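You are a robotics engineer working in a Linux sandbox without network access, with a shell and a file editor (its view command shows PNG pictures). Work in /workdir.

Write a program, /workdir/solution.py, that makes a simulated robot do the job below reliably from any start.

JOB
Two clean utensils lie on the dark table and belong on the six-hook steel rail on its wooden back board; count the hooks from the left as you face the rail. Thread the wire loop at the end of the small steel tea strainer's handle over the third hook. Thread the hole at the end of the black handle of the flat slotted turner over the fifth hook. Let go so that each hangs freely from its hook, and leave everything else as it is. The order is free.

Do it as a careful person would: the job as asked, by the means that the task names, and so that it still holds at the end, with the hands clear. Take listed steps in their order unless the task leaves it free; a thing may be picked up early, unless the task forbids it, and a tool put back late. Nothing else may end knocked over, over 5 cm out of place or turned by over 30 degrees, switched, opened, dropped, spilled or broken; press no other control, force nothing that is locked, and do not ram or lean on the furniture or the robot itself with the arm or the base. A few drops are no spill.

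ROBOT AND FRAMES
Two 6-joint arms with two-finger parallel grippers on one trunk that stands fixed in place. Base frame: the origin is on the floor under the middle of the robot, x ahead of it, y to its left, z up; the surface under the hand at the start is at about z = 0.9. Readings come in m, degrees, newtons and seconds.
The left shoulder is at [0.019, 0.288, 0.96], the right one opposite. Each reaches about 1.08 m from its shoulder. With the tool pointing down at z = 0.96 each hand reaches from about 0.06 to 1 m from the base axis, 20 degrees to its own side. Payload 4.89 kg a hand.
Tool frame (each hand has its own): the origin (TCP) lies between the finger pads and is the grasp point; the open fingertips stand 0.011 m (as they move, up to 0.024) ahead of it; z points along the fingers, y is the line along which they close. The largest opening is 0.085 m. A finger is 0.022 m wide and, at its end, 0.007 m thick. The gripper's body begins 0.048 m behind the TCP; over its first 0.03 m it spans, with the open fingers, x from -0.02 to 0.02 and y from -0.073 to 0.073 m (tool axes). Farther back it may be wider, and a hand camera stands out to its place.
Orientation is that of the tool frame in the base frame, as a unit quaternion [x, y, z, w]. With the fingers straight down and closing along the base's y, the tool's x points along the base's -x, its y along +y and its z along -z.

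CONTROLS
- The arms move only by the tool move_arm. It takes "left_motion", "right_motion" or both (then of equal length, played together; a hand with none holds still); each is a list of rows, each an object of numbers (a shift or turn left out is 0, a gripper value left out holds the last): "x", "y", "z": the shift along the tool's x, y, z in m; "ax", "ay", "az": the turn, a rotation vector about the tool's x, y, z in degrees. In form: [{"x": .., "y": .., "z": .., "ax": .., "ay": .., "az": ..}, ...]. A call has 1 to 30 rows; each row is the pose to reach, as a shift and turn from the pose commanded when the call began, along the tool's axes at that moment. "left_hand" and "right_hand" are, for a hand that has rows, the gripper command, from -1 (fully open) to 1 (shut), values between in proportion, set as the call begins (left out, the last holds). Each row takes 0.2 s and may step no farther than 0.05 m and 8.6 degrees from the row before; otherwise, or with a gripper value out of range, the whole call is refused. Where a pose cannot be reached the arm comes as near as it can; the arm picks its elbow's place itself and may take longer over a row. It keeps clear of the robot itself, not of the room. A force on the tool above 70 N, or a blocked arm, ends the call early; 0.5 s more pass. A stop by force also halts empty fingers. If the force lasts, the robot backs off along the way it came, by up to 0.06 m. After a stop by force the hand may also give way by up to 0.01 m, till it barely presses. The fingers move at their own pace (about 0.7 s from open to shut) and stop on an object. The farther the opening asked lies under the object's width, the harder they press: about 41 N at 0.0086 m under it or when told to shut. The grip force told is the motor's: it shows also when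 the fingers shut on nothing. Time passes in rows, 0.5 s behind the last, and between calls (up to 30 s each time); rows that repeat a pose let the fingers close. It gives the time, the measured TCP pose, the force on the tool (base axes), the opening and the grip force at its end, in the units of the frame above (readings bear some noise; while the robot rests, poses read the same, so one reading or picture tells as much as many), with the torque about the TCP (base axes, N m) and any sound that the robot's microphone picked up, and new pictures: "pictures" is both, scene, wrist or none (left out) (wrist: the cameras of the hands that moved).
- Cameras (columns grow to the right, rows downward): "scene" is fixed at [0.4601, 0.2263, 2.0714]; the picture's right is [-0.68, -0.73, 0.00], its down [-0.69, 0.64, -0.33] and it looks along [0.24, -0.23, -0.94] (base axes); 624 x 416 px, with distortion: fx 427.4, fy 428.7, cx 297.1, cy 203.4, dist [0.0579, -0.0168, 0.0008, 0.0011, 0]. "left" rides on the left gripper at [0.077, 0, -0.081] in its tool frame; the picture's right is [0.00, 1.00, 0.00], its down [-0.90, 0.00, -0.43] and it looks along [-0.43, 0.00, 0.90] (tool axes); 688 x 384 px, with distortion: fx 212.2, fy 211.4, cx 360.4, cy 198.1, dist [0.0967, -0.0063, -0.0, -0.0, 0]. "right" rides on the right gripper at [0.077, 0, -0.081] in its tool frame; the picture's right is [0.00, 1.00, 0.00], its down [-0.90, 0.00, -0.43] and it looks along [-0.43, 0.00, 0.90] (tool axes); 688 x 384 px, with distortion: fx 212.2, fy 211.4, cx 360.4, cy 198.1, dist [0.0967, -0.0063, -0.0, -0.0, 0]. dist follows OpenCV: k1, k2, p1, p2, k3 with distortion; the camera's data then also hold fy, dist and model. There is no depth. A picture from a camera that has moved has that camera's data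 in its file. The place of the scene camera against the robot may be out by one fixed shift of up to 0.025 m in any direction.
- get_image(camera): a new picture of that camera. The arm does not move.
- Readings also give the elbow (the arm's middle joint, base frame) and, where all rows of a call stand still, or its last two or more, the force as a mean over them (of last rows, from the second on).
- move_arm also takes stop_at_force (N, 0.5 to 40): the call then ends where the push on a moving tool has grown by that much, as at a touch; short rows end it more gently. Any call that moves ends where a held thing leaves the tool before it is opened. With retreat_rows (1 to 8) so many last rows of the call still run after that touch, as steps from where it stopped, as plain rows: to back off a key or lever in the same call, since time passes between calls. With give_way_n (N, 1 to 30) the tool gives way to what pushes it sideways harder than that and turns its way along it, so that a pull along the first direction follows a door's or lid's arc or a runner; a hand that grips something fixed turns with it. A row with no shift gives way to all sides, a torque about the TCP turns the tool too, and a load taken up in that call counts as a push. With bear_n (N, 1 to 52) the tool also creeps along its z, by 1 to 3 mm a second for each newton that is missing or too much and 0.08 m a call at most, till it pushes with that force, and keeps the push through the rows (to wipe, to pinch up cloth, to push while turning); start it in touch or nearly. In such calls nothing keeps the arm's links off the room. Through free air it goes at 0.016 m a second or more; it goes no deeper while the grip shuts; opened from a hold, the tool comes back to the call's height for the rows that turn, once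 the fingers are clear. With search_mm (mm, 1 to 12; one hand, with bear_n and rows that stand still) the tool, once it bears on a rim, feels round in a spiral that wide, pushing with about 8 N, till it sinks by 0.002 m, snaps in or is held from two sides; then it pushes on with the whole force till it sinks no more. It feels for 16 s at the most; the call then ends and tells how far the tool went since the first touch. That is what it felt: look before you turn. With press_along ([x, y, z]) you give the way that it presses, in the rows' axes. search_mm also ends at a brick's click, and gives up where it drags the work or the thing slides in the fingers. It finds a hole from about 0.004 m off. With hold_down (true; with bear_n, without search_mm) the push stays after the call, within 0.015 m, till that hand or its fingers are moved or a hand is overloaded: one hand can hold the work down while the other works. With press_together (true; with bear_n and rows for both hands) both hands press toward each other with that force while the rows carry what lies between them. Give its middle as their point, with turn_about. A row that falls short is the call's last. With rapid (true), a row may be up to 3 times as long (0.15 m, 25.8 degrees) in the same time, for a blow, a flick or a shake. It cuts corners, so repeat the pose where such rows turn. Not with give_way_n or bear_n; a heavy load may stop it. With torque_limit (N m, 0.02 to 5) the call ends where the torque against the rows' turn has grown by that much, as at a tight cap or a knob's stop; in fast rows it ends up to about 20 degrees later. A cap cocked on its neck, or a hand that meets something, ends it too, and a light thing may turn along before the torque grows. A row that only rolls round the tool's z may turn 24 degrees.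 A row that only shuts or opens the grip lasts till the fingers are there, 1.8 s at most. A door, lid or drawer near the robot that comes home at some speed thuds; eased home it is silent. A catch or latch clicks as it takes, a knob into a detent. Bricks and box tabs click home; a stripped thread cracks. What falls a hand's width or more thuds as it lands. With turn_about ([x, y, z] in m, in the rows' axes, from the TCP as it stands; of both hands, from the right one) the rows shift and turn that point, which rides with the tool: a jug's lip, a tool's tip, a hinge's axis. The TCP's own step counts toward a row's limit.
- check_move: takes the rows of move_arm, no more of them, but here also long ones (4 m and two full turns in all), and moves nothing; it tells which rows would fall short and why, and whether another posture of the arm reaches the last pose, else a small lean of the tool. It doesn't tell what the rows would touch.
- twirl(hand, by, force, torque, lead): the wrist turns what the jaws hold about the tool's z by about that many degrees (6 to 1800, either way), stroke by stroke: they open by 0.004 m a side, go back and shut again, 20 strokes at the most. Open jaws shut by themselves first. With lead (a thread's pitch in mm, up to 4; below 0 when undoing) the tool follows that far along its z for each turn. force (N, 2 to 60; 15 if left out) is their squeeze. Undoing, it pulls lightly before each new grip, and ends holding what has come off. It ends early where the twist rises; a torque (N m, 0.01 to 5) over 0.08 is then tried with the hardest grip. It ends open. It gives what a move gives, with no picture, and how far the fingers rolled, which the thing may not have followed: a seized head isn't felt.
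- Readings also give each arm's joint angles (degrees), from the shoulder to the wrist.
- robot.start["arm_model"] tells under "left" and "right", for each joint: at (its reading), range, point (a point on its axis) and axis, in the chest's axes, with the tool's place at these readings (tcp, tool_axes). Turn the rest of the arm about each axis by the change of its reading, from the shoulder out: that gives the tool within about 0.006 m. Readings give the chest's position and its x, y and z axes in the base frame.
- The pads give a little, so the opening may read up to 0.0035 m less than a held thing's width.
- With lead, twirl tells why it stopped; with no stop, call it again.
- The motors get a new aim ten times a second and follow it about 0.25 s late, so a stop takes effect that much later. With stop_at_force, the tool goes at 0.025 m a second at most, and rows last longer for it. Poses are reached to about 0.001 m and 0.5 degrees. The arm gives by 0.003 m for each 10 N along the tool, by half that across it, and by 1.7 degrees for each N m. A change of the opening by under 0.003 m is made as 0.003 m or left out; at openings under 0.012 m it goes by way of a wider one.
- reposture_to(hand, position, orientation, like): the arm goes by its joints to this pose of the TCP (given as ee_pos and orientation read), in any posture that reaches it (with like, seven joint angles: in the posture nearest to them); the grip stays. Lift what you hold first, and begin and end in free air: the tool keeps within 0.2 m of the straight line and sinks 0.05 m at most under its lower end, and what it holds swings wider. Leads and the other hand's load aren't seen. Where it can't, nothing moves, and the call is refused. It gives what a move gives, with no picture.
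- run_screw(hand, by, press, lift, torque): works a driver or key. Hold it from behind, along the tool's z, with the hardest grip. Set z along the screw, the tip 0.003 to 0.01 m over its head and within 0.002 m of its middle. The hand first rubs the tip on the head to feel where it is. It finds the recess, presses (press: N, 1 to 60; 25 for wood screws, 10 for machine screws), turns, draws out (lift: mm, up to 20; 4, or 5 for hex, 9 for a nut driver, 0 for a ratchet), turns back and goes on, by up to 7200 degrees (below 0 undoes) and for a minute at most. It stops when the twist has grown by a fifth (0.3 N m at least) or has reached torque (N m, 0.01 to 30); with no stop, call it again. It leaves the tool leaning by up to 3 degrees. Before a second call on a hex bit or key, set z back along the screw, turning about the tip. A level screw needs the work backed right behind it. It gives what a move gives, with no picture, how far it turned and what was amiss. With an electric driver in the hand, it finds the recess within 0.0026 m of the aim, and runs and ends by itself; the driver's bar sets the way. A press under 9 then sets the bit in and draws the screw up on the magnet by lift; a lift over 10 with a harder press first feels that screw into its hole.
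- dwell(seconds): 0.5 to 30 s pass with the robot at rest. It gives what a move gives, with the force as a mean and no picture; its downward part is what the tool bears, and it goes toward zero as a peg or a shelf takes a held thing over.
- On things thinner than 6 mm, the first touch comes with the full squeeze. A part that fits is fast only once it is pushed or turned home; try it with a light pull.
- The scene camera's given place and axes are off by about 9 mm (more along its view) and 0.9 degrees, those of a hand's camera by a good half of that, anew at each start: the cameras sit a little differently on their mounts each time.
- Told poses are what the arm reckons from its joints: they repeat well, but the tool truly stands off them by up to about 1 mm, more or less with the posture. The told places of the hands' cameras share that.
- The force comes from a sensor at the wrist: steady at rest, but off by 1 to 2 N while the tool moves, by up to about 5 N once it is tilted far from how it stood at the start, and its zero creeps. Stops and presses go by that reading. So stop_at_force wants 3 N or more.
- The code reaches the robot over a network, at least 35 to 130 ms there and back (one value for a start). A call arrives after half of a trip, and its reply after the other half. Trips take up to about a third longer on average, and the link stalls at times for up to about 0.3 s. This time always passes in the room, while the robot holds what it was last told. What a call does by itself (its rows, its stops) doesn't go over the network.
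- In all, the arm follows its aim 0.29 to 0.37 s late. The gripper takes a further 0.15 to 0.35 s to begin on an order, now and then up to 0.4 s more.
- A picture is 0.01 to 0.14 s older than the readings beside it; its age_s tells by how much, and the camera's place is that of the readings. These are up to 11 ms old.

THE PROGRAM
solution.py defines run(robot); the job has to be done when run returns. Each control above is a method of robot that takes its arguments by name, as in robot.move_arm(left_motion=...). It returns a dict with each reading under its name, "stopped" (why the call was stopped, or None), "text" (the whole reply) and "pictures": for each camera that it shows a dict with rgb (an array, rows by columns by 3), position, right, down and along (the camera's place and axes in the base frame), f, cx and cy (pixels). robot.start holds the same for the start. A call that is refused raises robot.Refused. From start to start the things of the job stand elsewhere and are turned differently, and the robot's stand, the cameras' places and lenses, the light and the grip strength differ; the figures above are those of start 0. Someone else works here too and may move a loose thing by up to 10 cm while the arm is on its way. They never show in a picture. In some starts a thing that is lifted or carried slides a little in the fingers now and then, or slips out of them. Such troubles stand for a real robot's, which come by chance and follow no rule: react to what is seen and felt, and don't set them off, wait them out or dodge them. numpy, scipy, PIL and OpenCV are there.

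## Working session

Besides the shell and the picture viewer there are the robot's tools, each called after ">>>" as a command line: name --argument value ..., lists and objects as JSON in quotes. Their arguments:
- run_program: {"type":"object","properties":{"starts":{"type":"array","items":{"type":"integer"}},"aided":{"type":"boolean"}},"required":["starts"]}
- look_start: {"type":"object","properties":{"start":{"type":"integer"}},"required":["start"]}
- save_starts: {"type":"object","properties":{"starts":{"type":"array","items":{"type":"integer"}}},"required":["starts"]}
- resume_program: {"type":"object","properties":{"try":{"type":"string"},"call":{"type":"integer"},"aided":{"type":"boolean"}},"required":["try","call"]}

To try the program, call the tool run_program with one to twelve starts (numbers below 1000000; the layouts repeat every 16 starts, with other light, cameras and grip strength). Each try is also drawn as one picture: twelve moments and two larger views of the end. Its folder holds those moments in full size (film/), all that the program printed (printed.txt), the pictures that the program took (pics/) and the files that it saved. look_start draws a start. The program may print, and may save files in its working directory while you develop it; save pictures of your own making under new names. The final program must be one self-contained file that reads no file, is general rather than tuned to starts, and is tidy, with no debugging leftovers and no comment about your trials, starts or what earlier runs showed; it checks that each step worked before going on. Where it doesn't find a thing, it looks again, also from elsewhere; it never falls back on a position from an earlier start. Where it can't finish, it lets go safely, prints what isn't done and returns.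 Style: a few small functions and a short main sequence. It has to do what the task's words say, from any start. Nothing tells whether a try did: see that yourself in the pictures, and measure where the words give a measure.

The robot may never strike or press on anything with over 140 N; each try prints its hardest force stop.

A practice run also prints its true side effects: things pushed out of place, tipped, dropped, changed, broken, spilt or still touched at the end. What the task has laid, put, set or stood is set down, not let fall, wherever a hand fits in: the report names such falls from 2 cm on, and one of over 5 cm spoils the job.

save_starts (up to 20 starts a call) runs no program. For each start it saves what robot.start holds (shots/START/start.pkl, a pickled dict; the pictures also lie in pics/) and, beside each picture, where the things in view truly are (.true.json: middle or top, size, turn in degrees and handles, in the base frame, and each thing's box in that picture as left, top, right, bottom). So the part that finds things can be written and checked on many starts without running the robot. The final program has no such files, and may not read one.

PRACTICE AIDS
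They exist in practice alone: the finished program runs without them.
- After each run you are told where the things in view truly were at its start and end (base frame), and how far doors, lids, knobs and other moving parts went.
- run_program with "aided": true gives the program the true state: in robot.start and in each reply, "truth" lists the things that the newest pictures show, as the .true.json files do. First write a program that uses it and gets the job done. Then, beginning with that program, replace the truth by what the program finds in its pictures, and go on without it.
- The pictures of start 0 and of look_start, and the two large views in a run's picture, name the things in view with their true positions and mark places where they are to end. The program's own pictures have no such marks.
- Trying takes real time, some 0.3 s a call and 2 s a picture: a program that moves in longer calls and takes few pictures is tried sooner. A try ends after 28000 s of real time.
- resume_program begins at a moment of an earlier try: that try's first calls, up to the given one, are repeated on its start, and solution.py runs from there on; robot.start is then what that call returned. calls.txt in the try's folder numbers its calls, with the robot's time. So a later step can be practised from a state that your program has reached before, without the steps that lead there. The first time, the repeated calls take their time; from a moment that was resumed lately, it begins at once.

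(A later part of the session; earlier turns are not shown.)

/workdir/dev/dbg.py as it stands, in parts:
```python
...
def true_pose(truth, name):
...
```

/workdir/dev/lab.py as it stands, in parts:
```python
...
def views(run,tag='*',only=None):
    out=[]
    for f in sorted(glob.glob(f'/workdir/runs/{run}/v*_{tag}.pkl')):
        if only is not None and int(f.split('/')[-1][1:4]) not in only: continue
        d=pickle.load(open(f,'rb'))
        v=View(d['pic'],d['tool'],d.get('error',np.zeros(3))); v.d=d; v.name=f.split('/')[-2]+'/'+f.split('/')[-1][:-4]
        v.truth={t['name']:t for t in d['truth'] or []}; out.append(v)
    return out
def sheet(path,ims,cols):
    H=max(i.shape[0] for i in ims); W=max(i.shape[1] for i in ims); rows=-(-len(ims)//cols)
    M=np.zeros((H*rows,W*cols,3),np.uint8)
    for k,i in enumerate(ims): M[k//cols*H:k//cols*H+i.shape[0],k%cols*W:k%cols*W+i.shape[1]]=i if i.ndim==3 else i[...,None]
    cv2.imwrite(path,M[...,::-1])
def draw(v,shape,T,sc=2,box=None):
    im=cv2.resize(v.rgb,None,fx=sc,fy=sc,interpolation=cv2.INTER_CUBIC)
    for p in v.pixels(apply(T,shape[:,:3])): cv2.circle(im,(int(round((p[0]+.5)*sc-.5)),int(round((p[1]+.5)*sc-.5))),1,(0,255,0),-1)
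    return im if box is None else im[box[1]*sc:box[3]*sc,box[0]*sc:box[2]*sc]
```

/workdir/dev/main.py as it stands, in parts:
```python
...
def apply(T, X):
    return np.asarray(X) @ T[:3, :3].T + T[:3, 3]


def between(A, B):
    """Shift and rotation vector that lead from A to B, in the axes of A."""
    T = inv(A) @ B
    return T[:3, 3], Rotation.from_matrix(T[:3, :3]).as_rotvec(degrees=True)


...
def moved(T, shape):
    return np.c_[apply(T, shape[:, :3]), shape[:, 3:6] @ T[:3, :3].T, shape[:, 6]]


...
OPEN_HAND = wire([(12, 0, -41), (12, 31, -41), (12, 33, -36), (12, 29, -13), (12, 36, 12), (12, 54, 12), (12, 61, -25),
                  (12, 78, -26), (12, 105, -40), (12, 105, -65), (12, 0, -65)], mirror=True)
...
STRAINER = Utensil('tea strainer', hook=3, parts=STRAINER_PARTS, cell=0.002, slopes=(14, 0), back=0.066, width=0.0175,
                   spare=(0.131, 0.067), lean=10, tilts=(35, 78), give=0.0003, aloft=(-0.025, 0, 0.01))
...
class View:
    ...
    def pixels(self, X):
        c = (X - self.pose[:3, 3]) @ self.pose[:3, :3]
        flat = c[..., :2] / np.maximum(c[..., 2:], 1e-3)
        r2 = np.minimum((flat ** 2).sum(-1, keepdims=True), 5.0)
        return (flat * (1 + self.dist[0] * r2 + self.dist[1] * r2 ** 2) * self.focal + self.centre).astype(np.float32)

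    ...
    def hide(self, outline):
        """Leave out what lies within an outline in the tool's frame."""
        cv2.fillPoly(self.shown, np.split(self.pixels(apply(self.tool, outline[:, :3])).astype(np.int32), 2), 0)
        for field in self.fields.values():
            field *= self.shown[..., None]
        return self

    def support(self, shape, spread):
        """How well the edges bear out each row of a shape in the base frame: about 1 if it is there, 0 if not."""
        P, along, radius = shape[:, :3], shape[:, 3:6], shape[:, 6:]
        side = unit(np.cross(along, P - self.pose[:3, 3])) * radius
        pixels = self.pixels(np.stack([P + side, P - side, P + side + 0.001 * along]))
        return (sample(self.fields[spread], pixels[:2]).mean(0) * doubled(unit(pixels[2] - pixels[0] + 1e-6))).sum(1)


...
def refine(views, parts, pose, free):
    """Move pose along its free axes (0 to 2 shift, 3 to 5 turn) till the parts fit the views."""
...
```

>>> run_program --starts '[0,97,13,100,102]' --aided true

```text
start 0: the program ran to its end; ended at 2366 s after 501 calls; force stops 0; side effects: none; picture: runs/028_start0/film.png
truly, at the start (base frame, m): tea strainer middle [0.435, 0.083, 0.924], turned 61.0 degrees; third utensil rail hook top [0.874, 0.129, 1.365], turned -92.0 degrees; turner middle [0.569, 0.161, 0.91], turned 88.0 degrees; fifth utensil rail hook top [0.866, -0.071, 1.365], turned -92.0 degrees
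truly, at the end (base frame, m): tea strainer middle [0.51, 0.053, 0.927], turned 157.0 degrees; third utensil rail hook top [0.874, 0.129, 1.365], turned -92.0 degrees; turner middle [0.571, 0.161, 0.91], turned 89.0 degrees; fifth utensil rail hook top [0.866, -0.071, 1.365], turned -92.0 degrees; beet dressing pump knob middle [0.836, -0.18, 1.157], slid to -0.0 (shut 0.0, open 0.04); tomato middle [0.773, 0.03, 0.926]; beet dressing pump middle [0.736, -0.176, 1.003], turned -92.0 degrees; tomato middle [0.776, 0.13, 0.926]; oil bottle cap middle [0.395, -0.442, 1.063], turned -91.0 degrees; dressing mixer head middle [0.678, -0.614, 1.22], slid to 0.0 (shut 0.0, open 0.128); slotted spoon middle [0.879, 0.229, 1.207], turned 170.0 degrees; vinegar bottle cap middle [0.399, -0.332, 1.043], turned -85.0 degrees; tomato middle [0.78, 0.224, 0.926]; dressing mixer spindle middle [0.663, -0.613, 1.085], turned to 0.0 degrees (shut 0.0, open 360.0); vinaigrette pump knob middle [0.828, -0.37, 1.157], slid to -0.0 (shut 0.0, open 0.04); dressing jar lid middle [0.394, -0.202, 0.984], turned -101.0 degrees
truly, parts that move: dressing mixer head slides from 0 (shut) to 128 (open) mm: 0 at the start, 0 to 0 on the way, 0 at the end; dressing mixer spindle turns from 0 (shut) to 360 (open) degrees: 0 at the start, 0 to 0 on the way, 0 at the end; vinaigrette pump knob slides from 0 (shut) to 40 (open) mm: -0 at the start, -0 to -0 on the way, -0 at the end; topping jar clasp turns from 0 (shut) to 100 (open) degrees: 0 at the start, 0 to 0 on the way, 0 at the end; topping jar clasp turns from 0 (shut) to 100 (open) degrees: 0 at the start, 0 to 0 on the way, 0 at the end; topping jar clasp turns from 0 (shut) to 100 (open) degrees: 0 at the start, 0 to 0 on the way, 0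 at the end; topping jar lid turns from 0 (shut) to 125 (open) degrees: -0 at the start, -0 to -0 on the way, -0 at the end; topping jar clasp turns from 0 (shut) to 100 (open) degrees: 0 at the start, 0 to 0 on the way, 0 at the end
! 76.5 [-223.3 228.4 -156.5] [ 0.5 0.1 -0.6] [ 28.7 -5.6 0. 124.7 148. 92.8 -175.3] [ 1.3 -1. -2. ] 17.5 None
stage the arm fell short
! 176.0 [-184. 231.6 -136. ] [ 0.1 -0.1 -1. ] [ 28.3 0.3 0. 118.8 147.8 92.1 -175.3] [ 0.6 -0.9 -1.7] 17.8 None
stage the arm fell short
! 482.6 [ 0.1 22.9 0.1] [ 0.4 -0.2 -0.1] [24.1 56.9 0. 2.2 50.3 85.8 23.9] [0.8 0.4 0.1] 85.1 None
stage the arm fell short
! 799.3 [ 0.8 23.2 -0.1] [ 0.1 -0.4 -0.1] [24.2 56.9 0. 2.1 50.2 85.9 24. ] [0.7 0.6 0.3] 85.1 None
stage the arm fell short
! 1111.7 [ 0.3 23.5 0.4] [ 0.5 -0.2 0. ] [24.1 56.5 0. 3. 50.7 85.7 23.8] [0.6 0.5 0.1] 85.1 None
stage the arm fell short
! 1402.2 [ 1.9 21.5 -0.3] [ 0.3 -0.4 0.1] [24.3 57.3 0. 1.1 49.7 85.7 23.9] [0.5 0.1 0. ] 85.1 None
stage the arm fell short
{'name': 'tea strainer', 'centre': [0.51, 0.053, 0.927], 'size': [0.184, 0.065, 0.047], 'yaw': 157.0, 'tilt': 5, 'foot_top_z': [0.896, 0.959], 'handles': [[0.547, 0.037, 0.921]]}
! 1747.7 [ 0.5 23.6 1.3] [ 0.1 -0.1 -0.1] [24.1 56.9 0. 2.2 50.1 85.8 23.8] [ 0.8 0.7 -0.1] 85.1 None
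Setback with the tea strainer: the arm fell short.
! 2047.0 [ 0.3 22.2 0. ] [ 0.3 -0.4 0.1] [24.2 57.4 0. 1.1 49.8 85.8 23.8] [0.4 0. 0.4] 85.1 None
Setback with the tea strainer: the arm fell short.
! 2362.9 [-0.6 23.2 0.3] [ 0.3 -0.4 0. ] [24.1 57.4 0. 1.1 49.9 85.9 23.8] [-0.4 0.6 -0.1] 85.1 None
Setback with the tea strainer: the arm fell short.
False

start 97: the program ran to its end; ended at 621 s after 191 calls; force stops 0; side effects: none; picture: runs/028_start97/film.png
truly, at the start (base frame, m): tea strainer middle [0.294, -0.087, 0.924], turned -148.0 degrees; third utensil rail hook top [0.81, 0.154, 1.365], turned -87.0 degrees; turner middle [0.374, 0.282, 0.91], turned -45.0 degrees; fifth utensil rail hook top [0.821, -0.046, 1.365], turned -87.0 degrees; topping jar clasp middle [0.771, -0.18, 1.621], turned to 0.0 degrees (shut 0.0, open 100.0)
truly, at the end (base frame, m): tea strainer middle [0.805, 0.153, 1.273], turned 2.0 degrees; third utensil rail hook top [0.81, 0.154, 1.365], turned -87.0 degrees; turner middle [0.374, 0.282, 0.91], turned -45.0 degrees; fifth utensil rail hook top [0.821, -0.046, 1.365], turned -87.0 degrees; oil bottle cap middle [0.387, -0.46, 1.063], turned -85.0 degrees; dressing mixer head middle [0.686, -0.604, 1.22], slid to 0.0 (shut 0.0, open 0.128); tomato middle [0.713, 0.145, 0.926]; tomato middle [0.707, 0.239, 0.926]; vinegar bottle cap middle [0.381, -0.35, 1.043], turned -79.0 degrees; tomato middle [0.719, 0.046, 0.926]; bread roll middle [0.595, 0.392, 0.923]; slotted spoon middle [0.805, 0.254, 1.207], turned 176.0 degrees; vinaigrette pump knob middle [0.812, -0.347, 1.157], slid to -0.0 (shut 0.0, open 0.04); oil bottle middle [0.387, -0.46, 0.984], turned -85.0 degrees; whisk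 middle [0.801, 0.347, 1.222], turned 95.0 degrees; bread roll middle [0.721, 0.399, 0.923]
truly, parts that move: topping jar clasp turns from 0 (shut) to 100 (open) degrees: 0 at the start, 0 to 0 on the way, 0 at the end; dressing mixer head slides from 0 (shut) to 128 (open) mm: 0 at the start, 0 to 0 on the way, 0 at the end; dressing mixer spindle turns from 0 (shut) to 360 (open) degrees: 0 at the start, 0 to 0 on the way, 0 at the end; vinaigrette pump knob slides from 0 (shut) to 40 (open) mm: -0 at the start, -0 to -0 on the way, -0 at the end; topping jar clasp turns from 0 (shut) to 100 (open) degrees: 0 at the start, 0 to 0 on the way, 0 at the end; topping jar clasp turns from 0 (shut) to 100 (open) degrees: 0 at the start, 0 to 0 on the way, 0 at the end; topping jar lid turns from 0 (shut) to 125 (open) degrees: -0 at the start, -0 to -0 on the way, -0 at the end; topping jar lid turns from 0 (shut) to 125 (open) degrees: -0 at the start, -0 to -0 on the way, -0 at the end
staged E 127.6
{'name': 'tea strainer', 'centre': [0.682, 0.147, 0.948], 'size': [0.184, 0.065, 0.047], 'yaw': 172.0, 'tilt': 29, 'foot_top_z': [0.881, 1.015], 'handles': [[0.721, 0.142, 0.959]]}
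Setback with the tea strainer: it has to be gripped anew.
Setback with the tea strainer: it has been moved.
threaded 24 steps, entry maxF [1.1 0.4 1.7]; maxF [1.1 0.5 1.7] give [-0. 0. 0.] pull [-4.1 -0.4 -1.2]
True

start 13: the program ran to its end; ended at 1838 s after 437 calls; force stops 0; side effects: none; picture: runs/028_start13/film.png
truly, at the start (base frame, m): tea strainer middle [0.45, 0.115, 0.924], turned -91.0 degrees; third utensil rail hook top [0.841, 0.101, 1.365], turned -92.0 degrees; turner middle [0.587, 0.11, 0.91], turned -101.0 degrees; fifth utensil rail hook top [0.836, -0.099, 1.365], turned -92.0 degrees; topping jar clasp middle [0.78, -0.056, 1.621], turned to 0.0 degrees (shut 0.0, open 100.0)
truly, at the end (base frame, m): tea strainer middle [0.666, 0.145, 0.941], turned 143.0 degrees; third utensil rail hook top [0.841, 0.101, 1.365], turned -92.0 degrees; turner middle [0.583, 0.112, 0.91], turned -98.0 degrees; fifth utensil rail hook top [0.836, -0.099, 1.365], turned -92.0 degrees; tomato middle [0.741, 0.001, 0.926]; tomato middle [0.744, 0.101, 0.926]; beet dressing pump knob middle [0.806, -0.208, 1.157], slid to -0.0 (shut 0.0, open 0.04); slotted spoon middle [0.845, 0.201, 1.207], turned 171.0 degrees; tomato middle [0.746, 0.195, 0.926]; beet dressing pump middle [0.706, -0.205, 1.003], turned -92.0 degrees; dressing mixer head middle [0.654, -0.644, 1.22], slid to 0.0 (shut 0.0, open 0.128); oil bottle cap middle [0.368, -0.476, 1.063], turned -90.0 degrees; vinegar bottle cap middle [0.371, -0.366, 1.043], turned -84.0 degrees; whisk middle [0.848, 0.294, 1.222], turned 90.0 degrees; dressing mixer spindle middle [0.638, -0.644, 1.085], turned to 0.0 degrees (shut 0.0, open 360.0); vinaigrette pump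 knob middle [0.801, -0.398, 1.157], slid to -0.0 (shut 0.0, open 0.04)
truly, parts that move: topping jar clasp turns from 0 (shut) to 100 (open) degrees: 0 at the start, 0 to 0 on the way, 0 at the end; dressing mixer head slides from 0 (shut) to 128 (open) mm: 0 at the start, 0 to 0 on the way, 0 at the end; dressing mixer spindle turns from 0 (shut) to 360 (open) degrees: 0 at the start, 0 to 0 on the way, 0 at the end; vinaigrette pump knob slides from 0 (shut) to 40 (open) mm: -0 at the start, -0 to -0 on the way, -0 at the end; topping jar clasp turns from 0 (shut) to 100 (open) degrees: 0 at the start, 0 to 0 on the way, 0 at the end; topping jar clasp turns from 0 (shut) to 100 (open) degrees: 0 at the start, 0 to 0 on the way, 0 at the end; topping jar lid turns from 0 (shut) to 125 (open) degrees: -0 at the start, -0 to -0 on the way, -0 at the end; topping jar clasp turns from 0 (shut) to 100 (open) degrees: 0 at the start, 0 to 0 on the way, 0 at the end
staged I 91.3
{'name': 'tea strainer', 'centre': [0.666, 0.145, 0.941], 'size': [0.184, 0.065, 0.047], 'yaw': 143.0, 'tilt': 22, 'foot_top_z': [0.884, 0.999], 'handles': [[0.698, 0.12, 0.948]]}
Setback with the tea strainer: it was not found lying flat on the table.
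Setback with the tea strainer: it was not found lying flat on the table.
Setback with the tea strainer: it was not found lying flat on the table.
False

start 100: the program ran to its end; ended at 430 s after 176 calls; force stops 0; side effects: none; picture: runs/028_start100/film.png
truly, at the start (base frame, m): tea strainer middle [0.304, 0.219, 0.924], turned 89.0 degrees; third utensil rail hook top [0.829, 0.147, 1.365], turned -86.0 degrees; turner middle [0.534, 0.094, 0.91], turned 74.0 degrees; fifth utensil rail hook top [0.841, -0.053, 1.365], turned -86.0 degrees; vinegar bottle cap middle [0.405, -0.361, 1.043], turned -79.0 degrees; oil bottle cap middle [0.412, -0.471, 1.063], turned -85.0 degrees; dressing jar lid middle [0.386, -0.232, 0.984], turned -95.0 degrees; vinegar bottle middle [0.405, -0.361, 0.974], turned -79.0 degrees; dressing jar middle [0.386, -0.232, 0.944], turned -95.0 degrees; vinaigrette pump knob middle [0.835, -0.354, 1.157], slid to -0.0 (shut 0.0, open 0.04); oil bottle middle [0.412, -0.471, 0.984], turned -85.0 degrees; beet dressing pump knob middle [0.823, -0.164, 1.157], slid to -0.0 (shut 0.0, open 0.04); dressing mixer head middle [0.712, -0.612, 1.22], slid to 0.0 (shut 0.0, open 0.128); vinaigrette pump middle [0.735, -0.36, 1.003], turned -86.0 degrees; beet dressing pump middle [0.723, -0.17, 1.003], turned -86.0 degrees; dressing mixer spindle middle [0.696, -0.613, 1.085], turned to 0.0 degrees (shut 0.0, open 360.0)
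truly, at the end (base frame, m): tea strainer middle [0.823, 0.147, 1.273], turned 3.0 degrees; third utensil rail hook top [0.829, 0.147, 1.365], turned -86.0 degrees; turner middle [0.534, 0.094, 0.91], turned 74.0 degrees; fifth utensil rail hook top [0.841, -0.053, 1.365], turned -86.0 degrees; oil bottle cap middle [0.412, -0.471, 1.063], turned -85.0 degrees; vinegar bottle cap middle [0.405, -0.361, 1.043], turned -79.0 degrees; dressing mixer head middle [0.712, -0.612, 1.22], slid to 0.0 (shut 0.0, open 0.128); tomato middle [0.731, 0.138, 0.926]; tomato middle [0.725, 0.232, 0.926]; bread roll middle [0.611, 0.384, 0.923]; tomato middle [0.738, 0.038, 0.926]; slotted spoon middle [0.823, 0.247, 1.207], turned 176.0 degrees; dressing mixer spindle middle [0.696, -0.613, 1.085], turned to 0.0 degrees (shut 0.0, open 360.0); oil bottle middle [0.412, -0.471, 0.984], turned -85.0 degrees; vinegar bottle middle [0.405, -0.361, 0.974], turned -79.0 degrees; whisk middle [0.817, 0.34, 1.222], turned 96.0 degrees
truly, parts that move: vinaigrette pump knob slides from 0 (shut) to 40 (open) mm: -0 at the start, -0 to -0 on the way, -0 at the end; beet dressing pump knob slides from 0 (shut) to 40 (open) mm: -0 at the start, -0 to -0 on the way, -0 at the end; dressing mixer head slides from 0 (shut) to 128 (open) mm: 0 at the start, 0 to 0 on the way, 0 at the end; dressing mixer spindle turns from 0 (shut) to 360 (open) degrees: 0 at the start, 0 to 0 on the way, 0 at the end; topping jar clasp turns from 0 (shut) to 100 (open) degrees: 0 at the start, 0 to 0 on the way, 0 at the end; topping jar clasp turns from 0 (shut) to 100 (open) degrees: 0 at the start, 0 to 0 on the way, 0 at the end; topping jar clasp turns from 0 (shut) to 100 (open) degrees: 0 at the start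, 0 to 0 on the way, 0 at the end; topping jar lid turns from 0 (shut) to 125 (open) degrees: -0 at the start, -0 to -0 on the way, -0 at the end
! 72.8 [14.4 -6. -2.5] [-0. -3.7 -0.2] [-18.5 20.3 0. 144.6 256.6 42.5 166.6] [ 0.5 -1.4 -1.3] 17.6 stopped in row 11 (left hand): the arm was blocked (forearm on something outside); the commanded pose is now the measured one
stage stopped in row 11 (left hand): the arm was blocked (forearm on something outside); the commanded pose is now the measured one
! 211.8 [ 63.6 -18. -4.3] [0.1 0.3 0.4] [-18.6 22.7 0. 145.4 255.3 41.5 162.6] [ 0.5 -1.3 -1.3] 18.1 stopped in row 7 (left hand): the arm was blocked (forearm on something outside); the commanded pose is now the measured one
staged G 221.4
{'name': 'tea strainer', 'centre': [0.515, 0.3, 0.924], 'size': [0.184, 0.065, 0.047], 'yaw': -16.0, 'tilt': 3, 'foot_top_z': [0.898, 0.949], 'handles': [[0.477, 0.311, 0.914]]}
not threaded 2 steps, entry maxF [0.4 0.4 3.1]; maxF [0.4 0.4 3.1] give [0. 0. 0.]
threaded 24 steps, entry maxF [1.1 1.5 0.6]; maxF [1.1 1.5 1.4] give [ 0.1 0. -0. ] pull [-3.4 0.1 -1.9]
True

start 102: the program ran to its end; ended at 623 s after 271 calls; force stops 0; side effects: turner was dropped, not set down; picture: runs/028_start102/film.png
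truly, at the start (base frame, m): tea strainer middle [0.473, 0.079, 0.924], turned -117.0 degrees; third utensil rail hook top [0.864, 0.141, 1.365], turned -90.0 degrees; turner middle [0.634, 0.097, 0.91], turned 85.0 degrees; fifth utensil rail hook top [0.865, -0.059, 1.365], turned -90.0 degrees
truly, at the end (base frame, m): tea strainer middle [0.478, 0.079, 0.924], turned -120.0 degrees; third utensil rail hook top [0.864, 0.141, 1.365], turned -90.0 degrees; turner middle [0.866, -0.059, 1.206], turned 9.0 degrees; fifth utensil rail hook top [0.865, -0.059, 1.365], turned -90.0 degrees; oil bottle cap middle [0.409, -0.449, 1.063], turned -88.0 degrees; dressing mixer head middle [0.699, -0.609, 1.22], slid to 0.0 (shut 0.0, open 0.128); vinegar bottle cap middle [0.409, -0.339, 1.043], turned -82.0 degrees; tomato middle [0.767, 0.139, 0.926]; tomato middle [0.766, 0.233, 0.926]; bread roll middle [0.662, 0.391, 0.923]; tomato middle [0.767, 0.039, 0.926]; dressing mixer spindle middle [0.684, -0.609, 1.085], turned to 0.0 degrees (shut 0.0, open 360.0); oil bottle middle [0.409, -0.449, 0.984], turned -88.0 degrees; dressing jar lid middle [0.399, -0.209, 0.984], turned -99.0 degrees; slotted spoon middle [0.865, 0.241, 1.207], turned 173.0 degrees; vinegar bottle middle [0.409, -0.339, 0.974], turned -82.0 degrees
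truly, parts that move: dressing mixer head slides from 0 (shut) to 128 (open) mm: 0 at the start, 0 to 0 on the way, 0 at the end; dressing mixer spindle turns from 0 (shut) to 360 (open) degrees: 0 at the start, 0 to 0 on the way, 0 at the end; vinaigrette pump knob slides from 0 (shut) to 40 (open) mm: -0 at the start, -0 to -0 on the way, -0 at the end; topping jar clasp turns from 0 (shut) to 100 (open) degrees: 0 at the start, 0 to 0 on the way, 0 at the end; topping jar clasp turns from 0 (shut) to 100 (open) degrees: 0 at the start, 0 to 0 on the way, 0 at the end; topping jar clasp turns from 0 (shut) to 100 (open) degrees: 0 at the start, 0 to 0 on the way, 0 at the end; topping jar clasp turns from 0 (shut) to 100 (open) degrees: 0 at the start, 0 to 0 on the way, 0 at the end; topping jar clasp turns from 0 (shut) to 100 (open) degrees: 0 at the start, 0 to 0 on the way, 0 at the end
! 124.9 [ -0.8 -17.7 0.2] [-0.9 -0.4 5.8] [ 22.9 30.4 0. 121.7 251.6 106.2 80.3] [-2.2 -2.4 2. ] 8.9 stopped in row 27 (left hand): the arm was blocked (forearm on something outside); the commanded pose is now the measured one
stage stopped in row 27 (left hand): the arm was blocked (forearm on something outside); the commanded pose is now the measured one
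! 192.9 [ -0. -17.2 -0.6] [-0.8 0. 5.3] [ 22.6 30.3 0. 122. 251.9 105.1 80.9] [-2.5 -2.5 2. ] 8.9 stopped in row 28 (left hand): the arm was blocked (forearm on something outside); the commanded pose is now the measured one
stage stopped in row 28 (left hand): the arm was blocked (forearm on something outside); the commanded pose is now the measured one
! 262.2 [ -0.8 -17.4 2.1] [-0.7 -0.1 5.2] [ 22.5 30.5 0. 121.6 251.7 105.3 81. ] [-2.5 -2.7 1.4] 8.9 stopped in row 28 (left hand): the arm was blocked (forearm on something outside); the commanded pose is now the measured one
stage stopped in row 28 (left hand): the arm was blocked (forearm on something outside); the commanded pose is now the measured one
! 331.6 [ 1. -19.6 0. ] [-0.4 -0.1 5.4] [ 22.8 30.3 0. 121.7 251.9 105.5 80.6] [-2.5 -3.1 2.1] 8.9 stopped in row 28 (left hand): the arm was blocked (forearm on something outside); the commanded pose is now the measured one
stage stopped in row 28 (left hand): the arm was blocked (forearm on something outside); the commanded pose is now the measured one
! 398.9 [-0.2 -6.9 -2.7] [-0.6 -0.2 5.1] [ 22.8 32.2 0. 121.7 253.6 105.8 81.2] [-3. -2.4 1.9] 8.9 stopped in row 28 (left hand): the arm was blocked (forearm on something outside); the commanded pose is now the measured one
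stage stopped in row 28 (left hand): the arm was blocked (forearm on something outside); the commanded pose is now the measured one
! 467.3 [ 1.4 -6.6 -2.3] [-0.5 -0.2 5.4] [ 22.9 32.2 0. 121.6 253.6 105.9 80.8] [-1.5 -1.7 1.4] 8.9 stopped in row 28 (left hand): the arm was blocked (forearm on something outside); the commanded pose is now the measured one
stage stopped in row 28 (left hand): the arm was blocked (forearm on something outside); the commanded pose is now the measured one
{'name': 'turner', 'centre': [0.623, 0.139, 1.122], 'size': [0.327, 0.077, 0.019], 'yaw': 93.0, 'tilt': 20, 'foot_top_z': [1.095, 1.149], 'handles': [[0.628, 0.034, 1.125]]}
threaded 24 steps, entry maxF [0.7 0.7 0.7]; maxF [1.1 1.4 1.9] give [-0.2 0.1 0.3] pull [-1.2 -0.2 -1.7]
True
```

```bash
cd /workdir; cat dev/lab.py; grep -n "spot" runs/028_start0/notes.txt | head -40; ls runs/028_start0 | head -60
```

```text
import sys,glob,pickle,time
exec(open('/workdir/dev/main.py').read()); exec(open('/workdir/dev/dbg.py').read())
np.set_printoptions(precision=1,suppress=True,linewidth=200)
def views(run,tag='*',only=None):
    out=[]
    for f in sorted(glob.glob(f'/workdir/runs/{run}/v*_{tag}.pkl')):
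        if only is not None and int(f.split('/')[-1][1:4]) not in only: continue
        d=pickle.load(open(f,'rb'))
        v=View(d['pic'],d['tool'],d.get('error',np.zeros(3))); v.d=d; v.name=f.split('/')[-2]+'/'+f.split('/')[-1][:-4]
        v.truth={t['name']:t for t in d['truth'] or []}; out.append(v)
    return out
def sheet(path,ims,cols):
    H=max(i.shape[0] for i in ims); W=max(i.shape[1] for i in ims); rows=-(-len(ims)//cols)
    M=np.zeros((H*rows,W*cols,3),np.uint8)
    for k,i in enumerate(ims): M[k//cols*H:k//cols*H+i.shape[0],k%cols*W:k%cols*W+i.shape[1]]=i if i.ndim==3 else i[...,None]
    cv2.imwrite(path,M[...,::-1])
def draw(v,shape,T,sc=2,box=None):
    im=cv2.resize(v.rgb,None,fx=sc,fy=sc,interpolation=cv2.INTER_CUBIC)
    for p in v.pixels(apply(T,shape[:,:3])): cv2.circle(im,(int(round((p[0]+.5)*sc-.5)),int(round((p[1]+.5)*sc-.5))),1,(0,255,0),-1)
    return im if box is None else im[box[1]*sc:box[3]*sc,box[0]*sc:box[2]*sc]
3:spot [-0.4 -1.4 0.5 3.8 0.9 0.8] 0.86
4:spot [ 1.1 -0. -0.4 -0.5 0.9 0.3] 0.91
11:spot [-2.3 0.2 -8.4 -0.2 2.6 0.2] 0.58
12:spot [ 0.5 -0.1 -1.5 -0.7 0.9 0.3] 0.96
19:spot [ -48.6 93.3 -18.3 146.6 -100.8 6.7] 0.45
20:spot [-219. -455. -30.7 -133.5 100.8 -37.5] 0.31
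21:spot [-48.2 79.4 -15.3 16.5 5.9 -62.5] 0.45
22:spot [-2.4 -0.1 4. -3.9 -4.7 0.3] 0.73
23:spot [-43.8 75.6 -21.2 20.4 6.2 -65.7] 0.43
24:spot [-307. -225.9 -55.3 15.5 -17.2 -75.8] 0.3
25:spot [-61.2 90.1 -12.5 29.3 4.2 -70.9] 0.35
26:spot [-2.7 2.3 4.3 1.9 -2.4 1.6] 0.69
27:spot [-43.3 74.5 -21.1 23.4 5.1 -65.8] 0.41
28:spot [ -64.7 98.2 52.4 -94.2 -131.3 -30.1] 0.39
31:spot [ -60.9 91.2 -5.4 133.8 -105. 12.1] 0.46
32:spot [-217.9 -458.3 -35.1 -134.3 102.2 -37.4] 0.31
33:spot [-48.5 79.2 -14.7 17.5 5.3 -62.6] 0.44
34:spot [ -3.3 1.6 6.2 173. 7. 17.2] 0.65
35:spot [-44. 76.3 -22.2 20.4 5. -65.7] 0.4
36:spot [-305.1 -230.3 -55.5 -131.2 103.3 -25.3] 0.31
37:spot [-56. 92. -10.7 22.2 8.5 -68.3] 0.37
38:spot [-2.9 2.1 4.6 1.9 -2.7 1.4] 0.69
39:spot [-44.1 74.8 -18.3 20.7 4.5 -65.9] 0.4
40:spot [ -64. 97.7 51.1 -94.3 -131.3 -29.8] 0.38
43:spot [ -69.4 89.9 3.9 129.3 -106.6 14.5] 0.45
44:spot [-220.2 -453.5 -30.3 -132.7 100.4 -38.9] 0.31
45:spot [-48.2 79.9 -15.6 15.2 4.4 -63.1] 0.45
46:spot [-2.7 0.1 4.4 -3.7 -4.4 -0. ] 0.7
47:spot [-43.7 75.7 -21. 21.3 5.6 -65.7] 0.42
48:spot [-304.7 -231.6 -55.1 -130.4 101.7 -27.4] 0.31
49:spot [-52.1 79.9 10.9 13.5 -9.5 -67.5] 0.35
50:spot [-3. 1.9 4.8 -0.2 -2.2 1.6] 0.7
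51:spot [-43.5 75.1 -21.1 21.8 5.6 -65.6] 0.41
52:spot [ -64.6 98.3 52.5 -94.2 -131.2 -30. ] 0.39
55:spot [ -49.9 93.1 -16.7 -147.7 102.3 -10.3] 0.45
56:spot [-284.3 -298.2 -63.6 93.7 136. 33.4] 0.31
57:spot [-48.3 79.6 -14.8 15.3 4.9 -62.8] 0.45
58:spot [-2. -0.7 3.4 -4.5 -5.3 0.6] 0.71
59:spot [-43.6 75.3 -21.1 20.7 5.5 -65.6] 0.41
60:spot [-317.4 -194.1 -32.9 11.6 -23.7 -73.8] 0.31
calls.txt
film
film.png
notes.txt
pics
printed.txt
replies.pkl
solution.py
v001_calibrate.pkl
v002_find_rail.pkl
v003_find_rail.pkl
v004_find_rail.pkl
v005_spot.pkl
v006_spot.pkl
v007_spot.pkl
v008_spot.pkl
v009_grasp.pkl
v010_grasp.pkl
v011_spot.pkl
v012_spot.pkl
v013_spot.pkl
v014_spot.pkl
v015_grasp.pkl
v016_grasp.pkl
v017_spot.pkl
v018_spot.pkl
v019_spot.pkl
v020_spot.pkl
v021_spot.pkl
v022_spot.pkl
v023_spot.pkl
v024_spot.pkl
v025_spot.pkl
v026_spot.pkl
v027_spot.pkl
v028_spot.pkl
v029_spot.pkl
v030_spot.pkl
v031_spot.pkl
v032_spot.pkl
v033_spot.pkl
v034_spot.pkl
v035_spot.pkl
v036_spot.pkl
v037_spot.pkl
v038_spot.pkl
v039_spot.pkl
v040_spot.pkl
v041_spot.pkl
v042_spot.pkl
v043_spot.pkl
v044_spot.pkl
v045_spot.pkl
v046_spot.pkl
v047_spot.pkl
v048_spot.pkl
v049_spot.pkl
v050_spot.pkl
v051_spot.pkl
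v052_spot.pkl
```

```bash
cd /workdir; grep -n "" runs/028_start13/notes.txt | cut -c1-150 | head -40;  grep -n "" runs/028_start97/notes.txt | cut -c1-150 | head -60
```

```text
1:pads [ 2.4 -8.7 -6.9] 1.17
2:rail [-0.6 -3.6 0.7 0. 0. -0.2] 0.66 [11 59 20 72 69 75 76 -2]
3:spot [-2.3 3.6 1.6 -3.7 0.7 0.9] 0.9
4:spot [-0.5 2.9 -1.4 1.6 1.3 0.3] 0.97
5:there [-2. 1.8 1.9 1.6 1.3 0.2] 1.15 [-1.6 -0.9 3.3] -0.18
6:there [-0.4 1.5 -1.4 1.6 1.3 0.4] 1.12 [ 0.1 -1.4 0. ] 0.05
7:touch 3.92 24.2 [0. 0. 1.4]
8:width 17.7 [-0.2 0.2 2.2]
9:staged I 91.3
10:{'name': 'tea strainer', 'centre': [0.666, 0.145, 0.941], 'size': [0.184, 0.065, 0.047], 'yaw': 143.0, 'tilt': 22, 'foot_top_z': [0.884, 0.999], 'h
11:hook [-1.9 -0.7 0.1] 0.96
12:spot [ 3.8 9.9 -28.4 0.8 12.5 3.9] 0.5
13:spot [-136. -46.6 -35.7 103.5 144.9 -16.9] 0.49
14:spot [-136.7 21.2 2.5 4.8 -1.7 171. ] 0.46
15:spot [-155.8 -35.5 -30.4 -9.9 25.2 113.8] 0.49
16:spot [-391.2 -311.4 67. 164.8 -64.1 21.4] 0.31
17:spot [ -1.3 -15.2 -25.5 -0.6 11.1 -5.1] 0.48
18:spot [-144.9 -51.8 -31.8 4.4 19.5 114.8] 0.39
19:spot [ -7.1 -9.6 -41. -2.4 24.6 -3.5] 0.43
20:spot [-114.8 -133. -30.6 7.1 12.9 -81.8] 0.39
21:spot [-186.1 -58.5 61.4 17.6 23.7 115.5] 0.62
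22:spot [ -3.3 -7.8 -11.3 -175.5 1.8 10.4] 0.5
23:spot [-159.5 -88.9 17.5 -100.4 -145.6 27.7] 0.63
24:spot [ -7.7 19.1 -21.8 -178. -12.9 15. ] 0.46
25:spot [-139.6 -62.8 38.7 -89.4 -149.4 2.6] 0.41
26:spot [ 76.6 79.4 -44.2 2.8 18.9 2.9] 0.45
27:spot [-407.5 -325. 42.9 2.8 -0.4 -53.4] 0.45
28:spot [ -0.1 -18.7 -41.6 178.1 -14.2 -9.8] 0.55
29:spot [ 252. -264.3 -112.7 2.7 17.9 -31. ] 0.46
30:spot [ -1.8 -13.6 -3.3 -1. 6. -5.7] 0.55
31:spot [ -4.1 6. -35.4 -5. 13. 3. ] 0.43
32:spot [ 3.1 10. -28.4 -1.8 12.6 4. ] 0.5
33:spot [-133.7 -44.6 -40.1 104. 143.1 -16.5] 0.51
34:spot [-114.9 -132.3 -32.8 4.4 14.9 -81.4] 0.42
35:spot [-157.8 -31.2 -32.2 -7.7 26.3 113.3] 0.48
36:spot [-390.4 -312. 67.1 164.4 -64.1 20. ] 0.31
37:spot [ 0.5 -16.5 -5.2 0.8 2.8 -5.7] 0.48
38:spot [-141.7 -80.1 16.9 -58.1 -128.2 20.9] 0.45
39:spot [ -6. -9.5 -38.5 -3.1 23.1 -3.4] 0.44
40:spot [-114.2 -132.5 -32.2 6.1 13. -81. ] 0.39
1:pads [-2.5 0.3 -0.9] 1.31
2:rail [-0.1 -0.1 -0.2 0. 0. 0.1] 0.73 [ 4 61 39 76 73 88 86 -2]
3:spot [-0.2 2.3 1.6 -2. -1.7 0.8] 0.65
4:spot [-0.8 0.6 -1.8 0.2 1.4 0.1] 0.95
5:there [-1.4 0.6 -0.1 0.2 1.4 0.1] 1.11 [-0.6 0. 1.7] 0.03
6:there [-0.7 0.4 -1.4 0.2 1.4 0. ] 1.11 [ 0.1 -0.2 0.4] -0.08
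7:touch 3.57 23.6 [-0.1 -1. 1. ]
8:width 17.7 [-0.6 0.1 4.4]
9:staged E 127.6
10:{'name': 'tea strainer', 'centre': [0.682, 0.147, 0.948], 'size': [0.184, 0.065, 0.047], 'yaw': 172.0, 'tilt': 29, 'foot_top_z': [0.881, 1.015], 'h
11:hook [-1.7 -0.7 -1.3] 1.02
12:spot [-423.1 108. 71.7 -28.5 -132.1 25.3] 0.39
13:spot [-424.2 96.3 78.3 -25.1 -140.8 11.4] 0.46
14:spot [ 0. -1.5 -0.5 4. 0.4 -0.5] 0.54
15:spot [-172. -1.6 -12.1 -4.1 14.7 -133. ] 0.43
16:spot [-436. 119.7 35.4 -0.7 16.7 139.9] 0.43
17:spot [ 0.4 -1.2 -1. -177. 0.9 2.3] 0.7
18:spot [-1.6 -1.2 0. 2.1 -0.1 -0.7] 0.79
19:there [-2.1 -0.7 0.8 2.1 -0.1 -0.6] 0.95 [-0.5 0.5 0.8] 0.18
20:there [-1.1 -0.8 0.4 2.1 -0.1 -0.6] 1.01 [0.5 0.5 0.4] 0.18
21:touch 14.95 68.0 [-0.7 0.3 3.9]
22:width 18.0 [-1.2 2.4 9. ]
23:spot [ 2. 1.8 0.5 6.7 -0. 1.4] 0.69
24:spot [-0.3 1. -0.6 0.7 0.5 0.8] 0.99
25:there [-78.3 12.6 -4.4 0.9 0.6 -14.6] 0.34 [-1.5 -7.9 15.4] -14.43
26:spot [ -39.8 110.8 17.3 -159.2 -76. -27.9] 0.44
27:spot [ 1.2 1.7 -0.2 6.4 0.7 1.8] 0.69
28:spot [-1.3 -0.4 -1.1 0.9 0.5 -0. ] 1.01
29:there [-2.2 -0.2 0.2 0.9 0.5 0.2] 1.09 [-0.9 0.2 1.4] 0.17
30:there [-1.6 -0.4 -0.2 0.9 0.5 0.3] 1.09 [-0.3 0. 1. ] 0.31
31:touch 3.52 23.4 [-0.3 -0.6 2. ]
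32:width 17.7 [-1. 0.3 3.7]
33:eye [-1.7 -0.8 2.3] 1.04 slid [-0.5 0.2 1.8 -7.3]
34:eye [-0.9 -0.4 -1.4] 0.96 slid [ 0.6 -0.4 -3.7 8.8]
35:eye [-1.4 -0.4 -0.7] 0.95 slid [ 0.2 -0.4 -3.2 6.7]
36:trace [[ 0. 0. 0. -0.1 0.2 -0.1] [ 0. 0. 0. -0.5 0.1 -0.2] [ 0. 0. 0. -0.9 -0.2 0.8] [ 0. 0. 0. -0.6 0.3 0.5] [ 0. 0. 0. 0.3 0. -0. ] [ 0. 0. 0. 0.
37:threaded 24 steps, entry maxF [1.1 0.4 1.7]; maxF [1.1 0.5 1.7] give [-0. 0. 0.] pull [-4.1 -0.4 -1.2]
38:hangs [ 0.3 -0. 10. -179.4 0.2 0.3] 1.08
39:True
```

```bash
cd /workdir/dev; cat > t29.py <<'E'
from lab import *
a=views('028_start0',only=[17,21,23,31]); b=views('028_start13',only=[13,17,19,23])
sheet('/workdir/view/a.png',[v.rgb for v in a+b],2)
print([v.name for v in a+b])
E
python3 t29.py
```

```text
['028_start0/v017_spot', '028_start0/v021_spot', '028_start0/v023_spot', '028_start0/v031_spot', '028_start13/v013_study', '028_start13/v017_spot', '028_start13/v019_spot', '028_start13/v023_spot']
```

View /workdir/view/a.png

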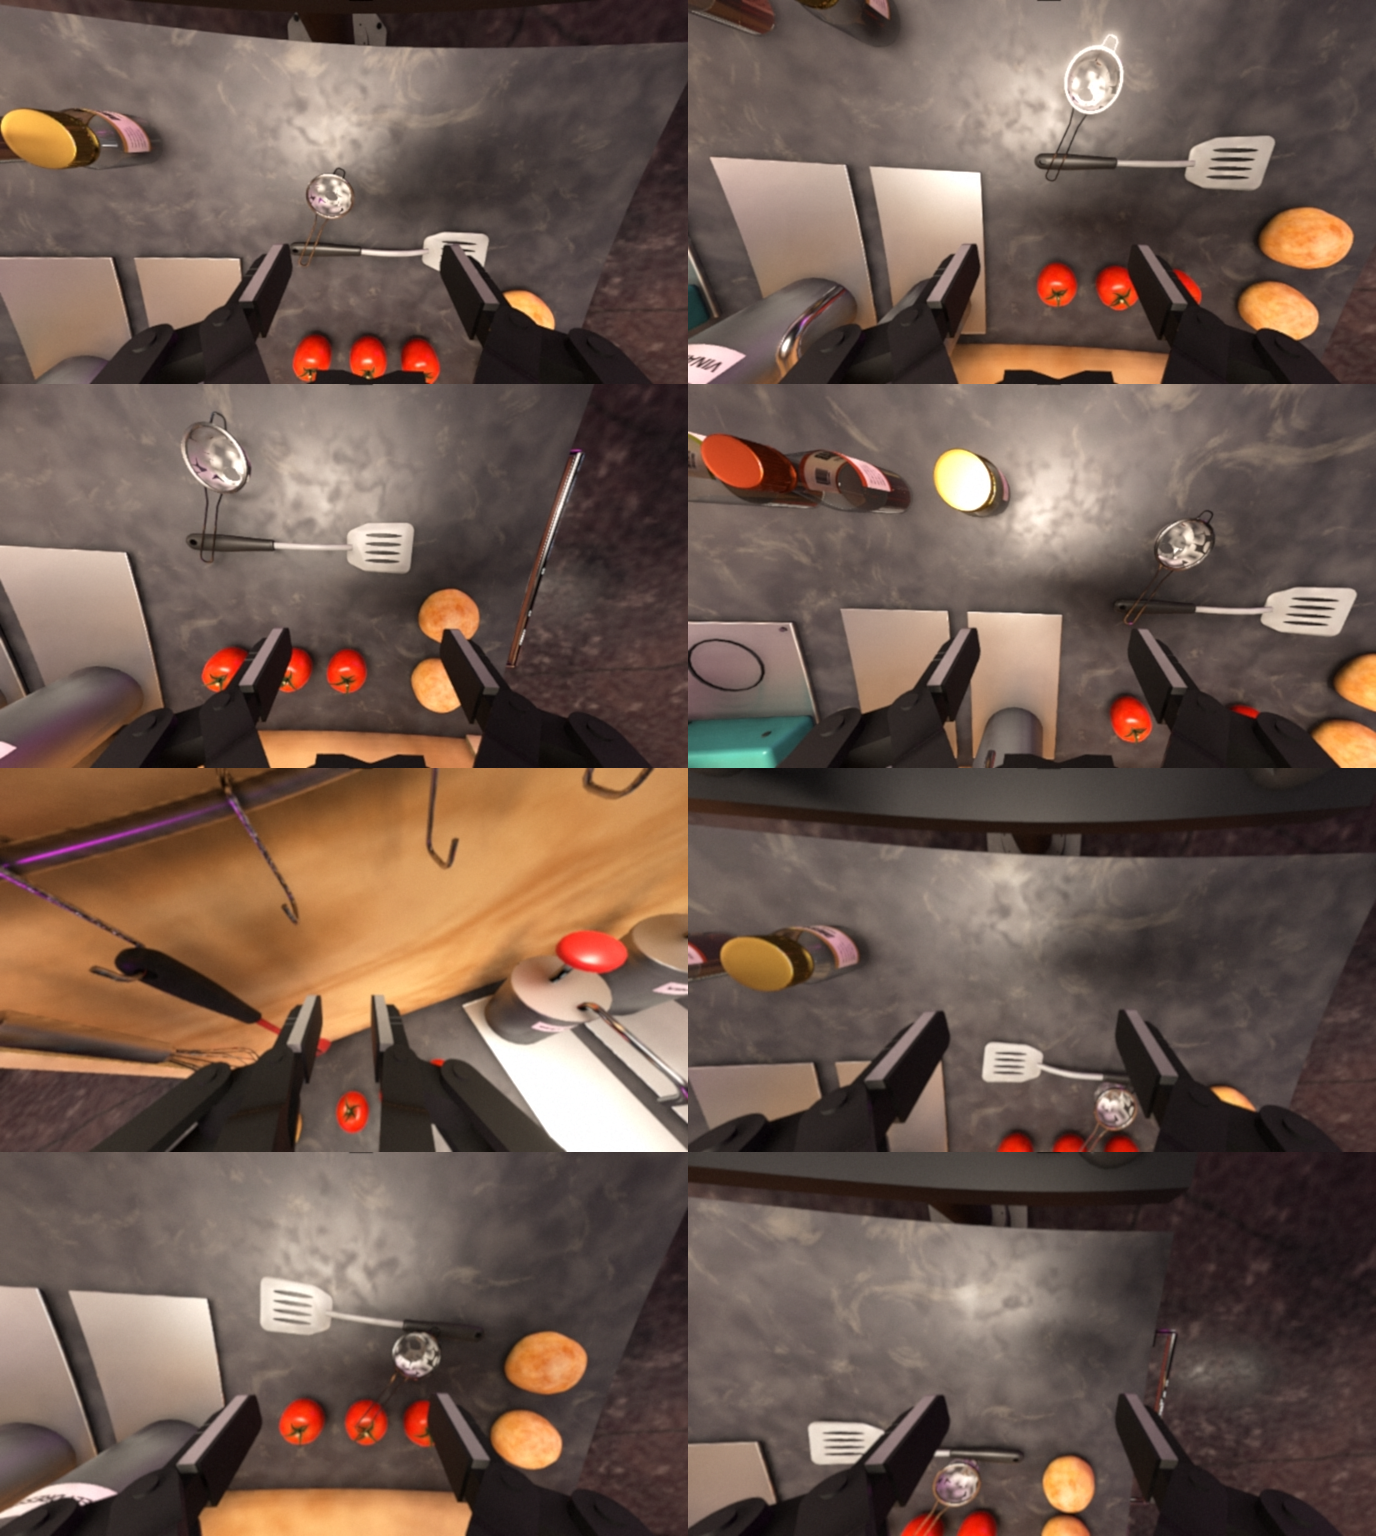

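```bash
cd /workdir/dev; cat > t29.py <<'E'
from lab import *
U=STRAINER
parts=[np.vstack(U.parts[:2]),U.parts[2]]
ims=[]
for run,idx in (('028_start0',range(17,37,2)),('028_start13',range(15,35,2))):
    for i in idx:
        vs=[v.hide(OPEN_HAND) for v in views(run,only=[i,i+1])]
        if not all('spot' in v.name for v in vs): print('skip',[v.name for v in vs]); continue
        G=true_pose(vs[0].truth,'tea strainer') if 'tea strainer' in vs[0].truth else None
        if G is None: print(run,i,'no truth'); continue
        m=refine(vs,parts,G,range(6))
        sc=[np.mean([v.support(moved(m.pose,p),0.6) for v in vs]) for p in U.parts]
        print(run,i,np.hstack(between(G,m.pose))*[1000,1000,1000,1,1,1],round(m.score,2),np.round(np.array(sc)*100), G[:3,3]*1000, G[:3,0]*100)
        c=vs[0].pixels(apply(G,[-0.06,0,0])).astype(int)
        x0,y0=np.clip(c[0]-85,0,688-170),np.clip(c[1]-85,0,384-170)
        if len(ims)<8 and i in (17,21,25,19): ims.append(draw(vs[0],np.vstack(U.parts)[::3],m.pose,2,(x0,y0,x0+170,y0+170)))
sheet('/workdir/view/a.png',ims,4)
E
python3 t29.py
```

```text
028_start0 17 [-2.5  1.4  6.1  2.2 -5.1  1.1] 0.13 [26.  4. 70.] [586.1  20.7 907.1] [ 89.3 -37.9 -24.2]
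028_start0 19 [ 0.3  1.4  4.3  1.4 -5.5  0.4] 0.5 [77. 29. 59.] [586.1  20.7 907.1] [ 89.3 -37.9 -24.2]
028_start0 21 [-2.8  0.2  7.7  0.5 -3.2  0. ] 0.53 [ 96.  21. 101.] [586.1  20.7 907.1] [ 89.3 -37.9 -24.2]
028_start0 23 [-2.5  0.3  4.5 -4.2 -4.9  0.4] 0.73 [86. 63. 92.] [586.1  20.7 907.1] [ 89.3 -37.9 -24.2]
028_start0 25 [ 0.2 -0.6  7.5 -0.8 -4.3 -0. ] 0.67 [95. 45. 91.] [586.1  20.7 907.1] [ 89.3 -37.9 -24.2]
028_start0 27 [ 1.6 -2.5  1.1 -0.5 -4.7 -0.7] 0.19 [ 5. 30. 51.] [586.1  20.7 907.1] [ 89.3 -37.9 -24.2]
028_start0 29 [-2.5  0.3  5.7 -2.2 -1.8 -0.5] 0.47 [95. 31. 47.] [586.1  20.7 907.1] [ 89.3 -37.9 -24.2]
028_start0 31 [-2.7  1.8  5.   2.6 -3.4  1.1] 0.69 [66. 75. 69.] [586.1  20.7 907.1] [ 89.3 -37.9 -24.2]
028_start0 33 [ 0.2 -0.8  7.2 -0.5 -4.2 -0. ] 0.66 [96. 43. 92.] [586.1  20.7 907.1] [ 89.3 -37.9 -24.2]
028_start0 35 [-3.2  0.5  5.9  0.9 -3.8 -0.3] 0.49 [102.  73.  49.] [586.1  20.7 907.1] [ 89.3 -37.9 -24.2]
028_start13 15 [ 0.1 -1.8 -7.9  4.5  4.9  1. ] 0.18 [ 2. 30. 33.] [732.   93.4 955.7] [ 77.7 -60.7  16.5]
028_start13 17 [ 0.9 -1.7 -0.9  1.4 -0.5  0.4] 0.09 [ 8.  9. 42.] [732.   93.4 955.7] [ 77.7 -60.7  16.5]
028_start13 19 [ 1.3 -4.7  1.8 -0.3  0.2 -0.2] 0.11 [17.  6. 64.] [732.   93.4 955.7] [ 77.7 -60.7  16.5]
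028_start13 21 [ 1.2 -4.9  5.3  0.1 -1.3 -0.5] 0.0 [ 0.  0. 65.] [732.   93.4 955.7] [ 77.7 -60.7  16.5]
028_start13 23 [ 1.4 -4.2  1.9  3.1  0.5  0.3] 0.19 [22. 17. 65.] [732.   93.4 955.7] [ 77.7 -60.7  16.5]
028_start13 25 [ 0.4 -3.   2.   0.5 -1.2  0.3] 0.21 [24. 19. 65.] [732.   93.4 955.7] [ 77.7 -60.7  16.5]
028_start13 27 [ 1.6 -1.9 -0.2 -0.9 -0.2  0.6] 0.18 [14. 21. 52.] [732.   93.4 955.7] [ 77.7 -60.7  16.5]
028_start13 29 [ 1.2 -2.6 -1.2  0.7 -0.4 -0.3] 0.4 [29. 48. 68.] [732.   93.4 955.7] [ 77.7 -60.7  16.5]
028_start13 31 [ 1.8 -4.7  0.5  2.4 -0.7 -1. ] 0.37 [29. 43. 62.] [732.   93.4 955.7] [ 77.7 -60.7  16.5]
028_start13 33 [-2.2 -1.7 -2.   2.8  2.6  1.5] 0.44 [31. 54. 61.] [732.   93.4 955.7] [ 77.7 -60.7  16.5]
```

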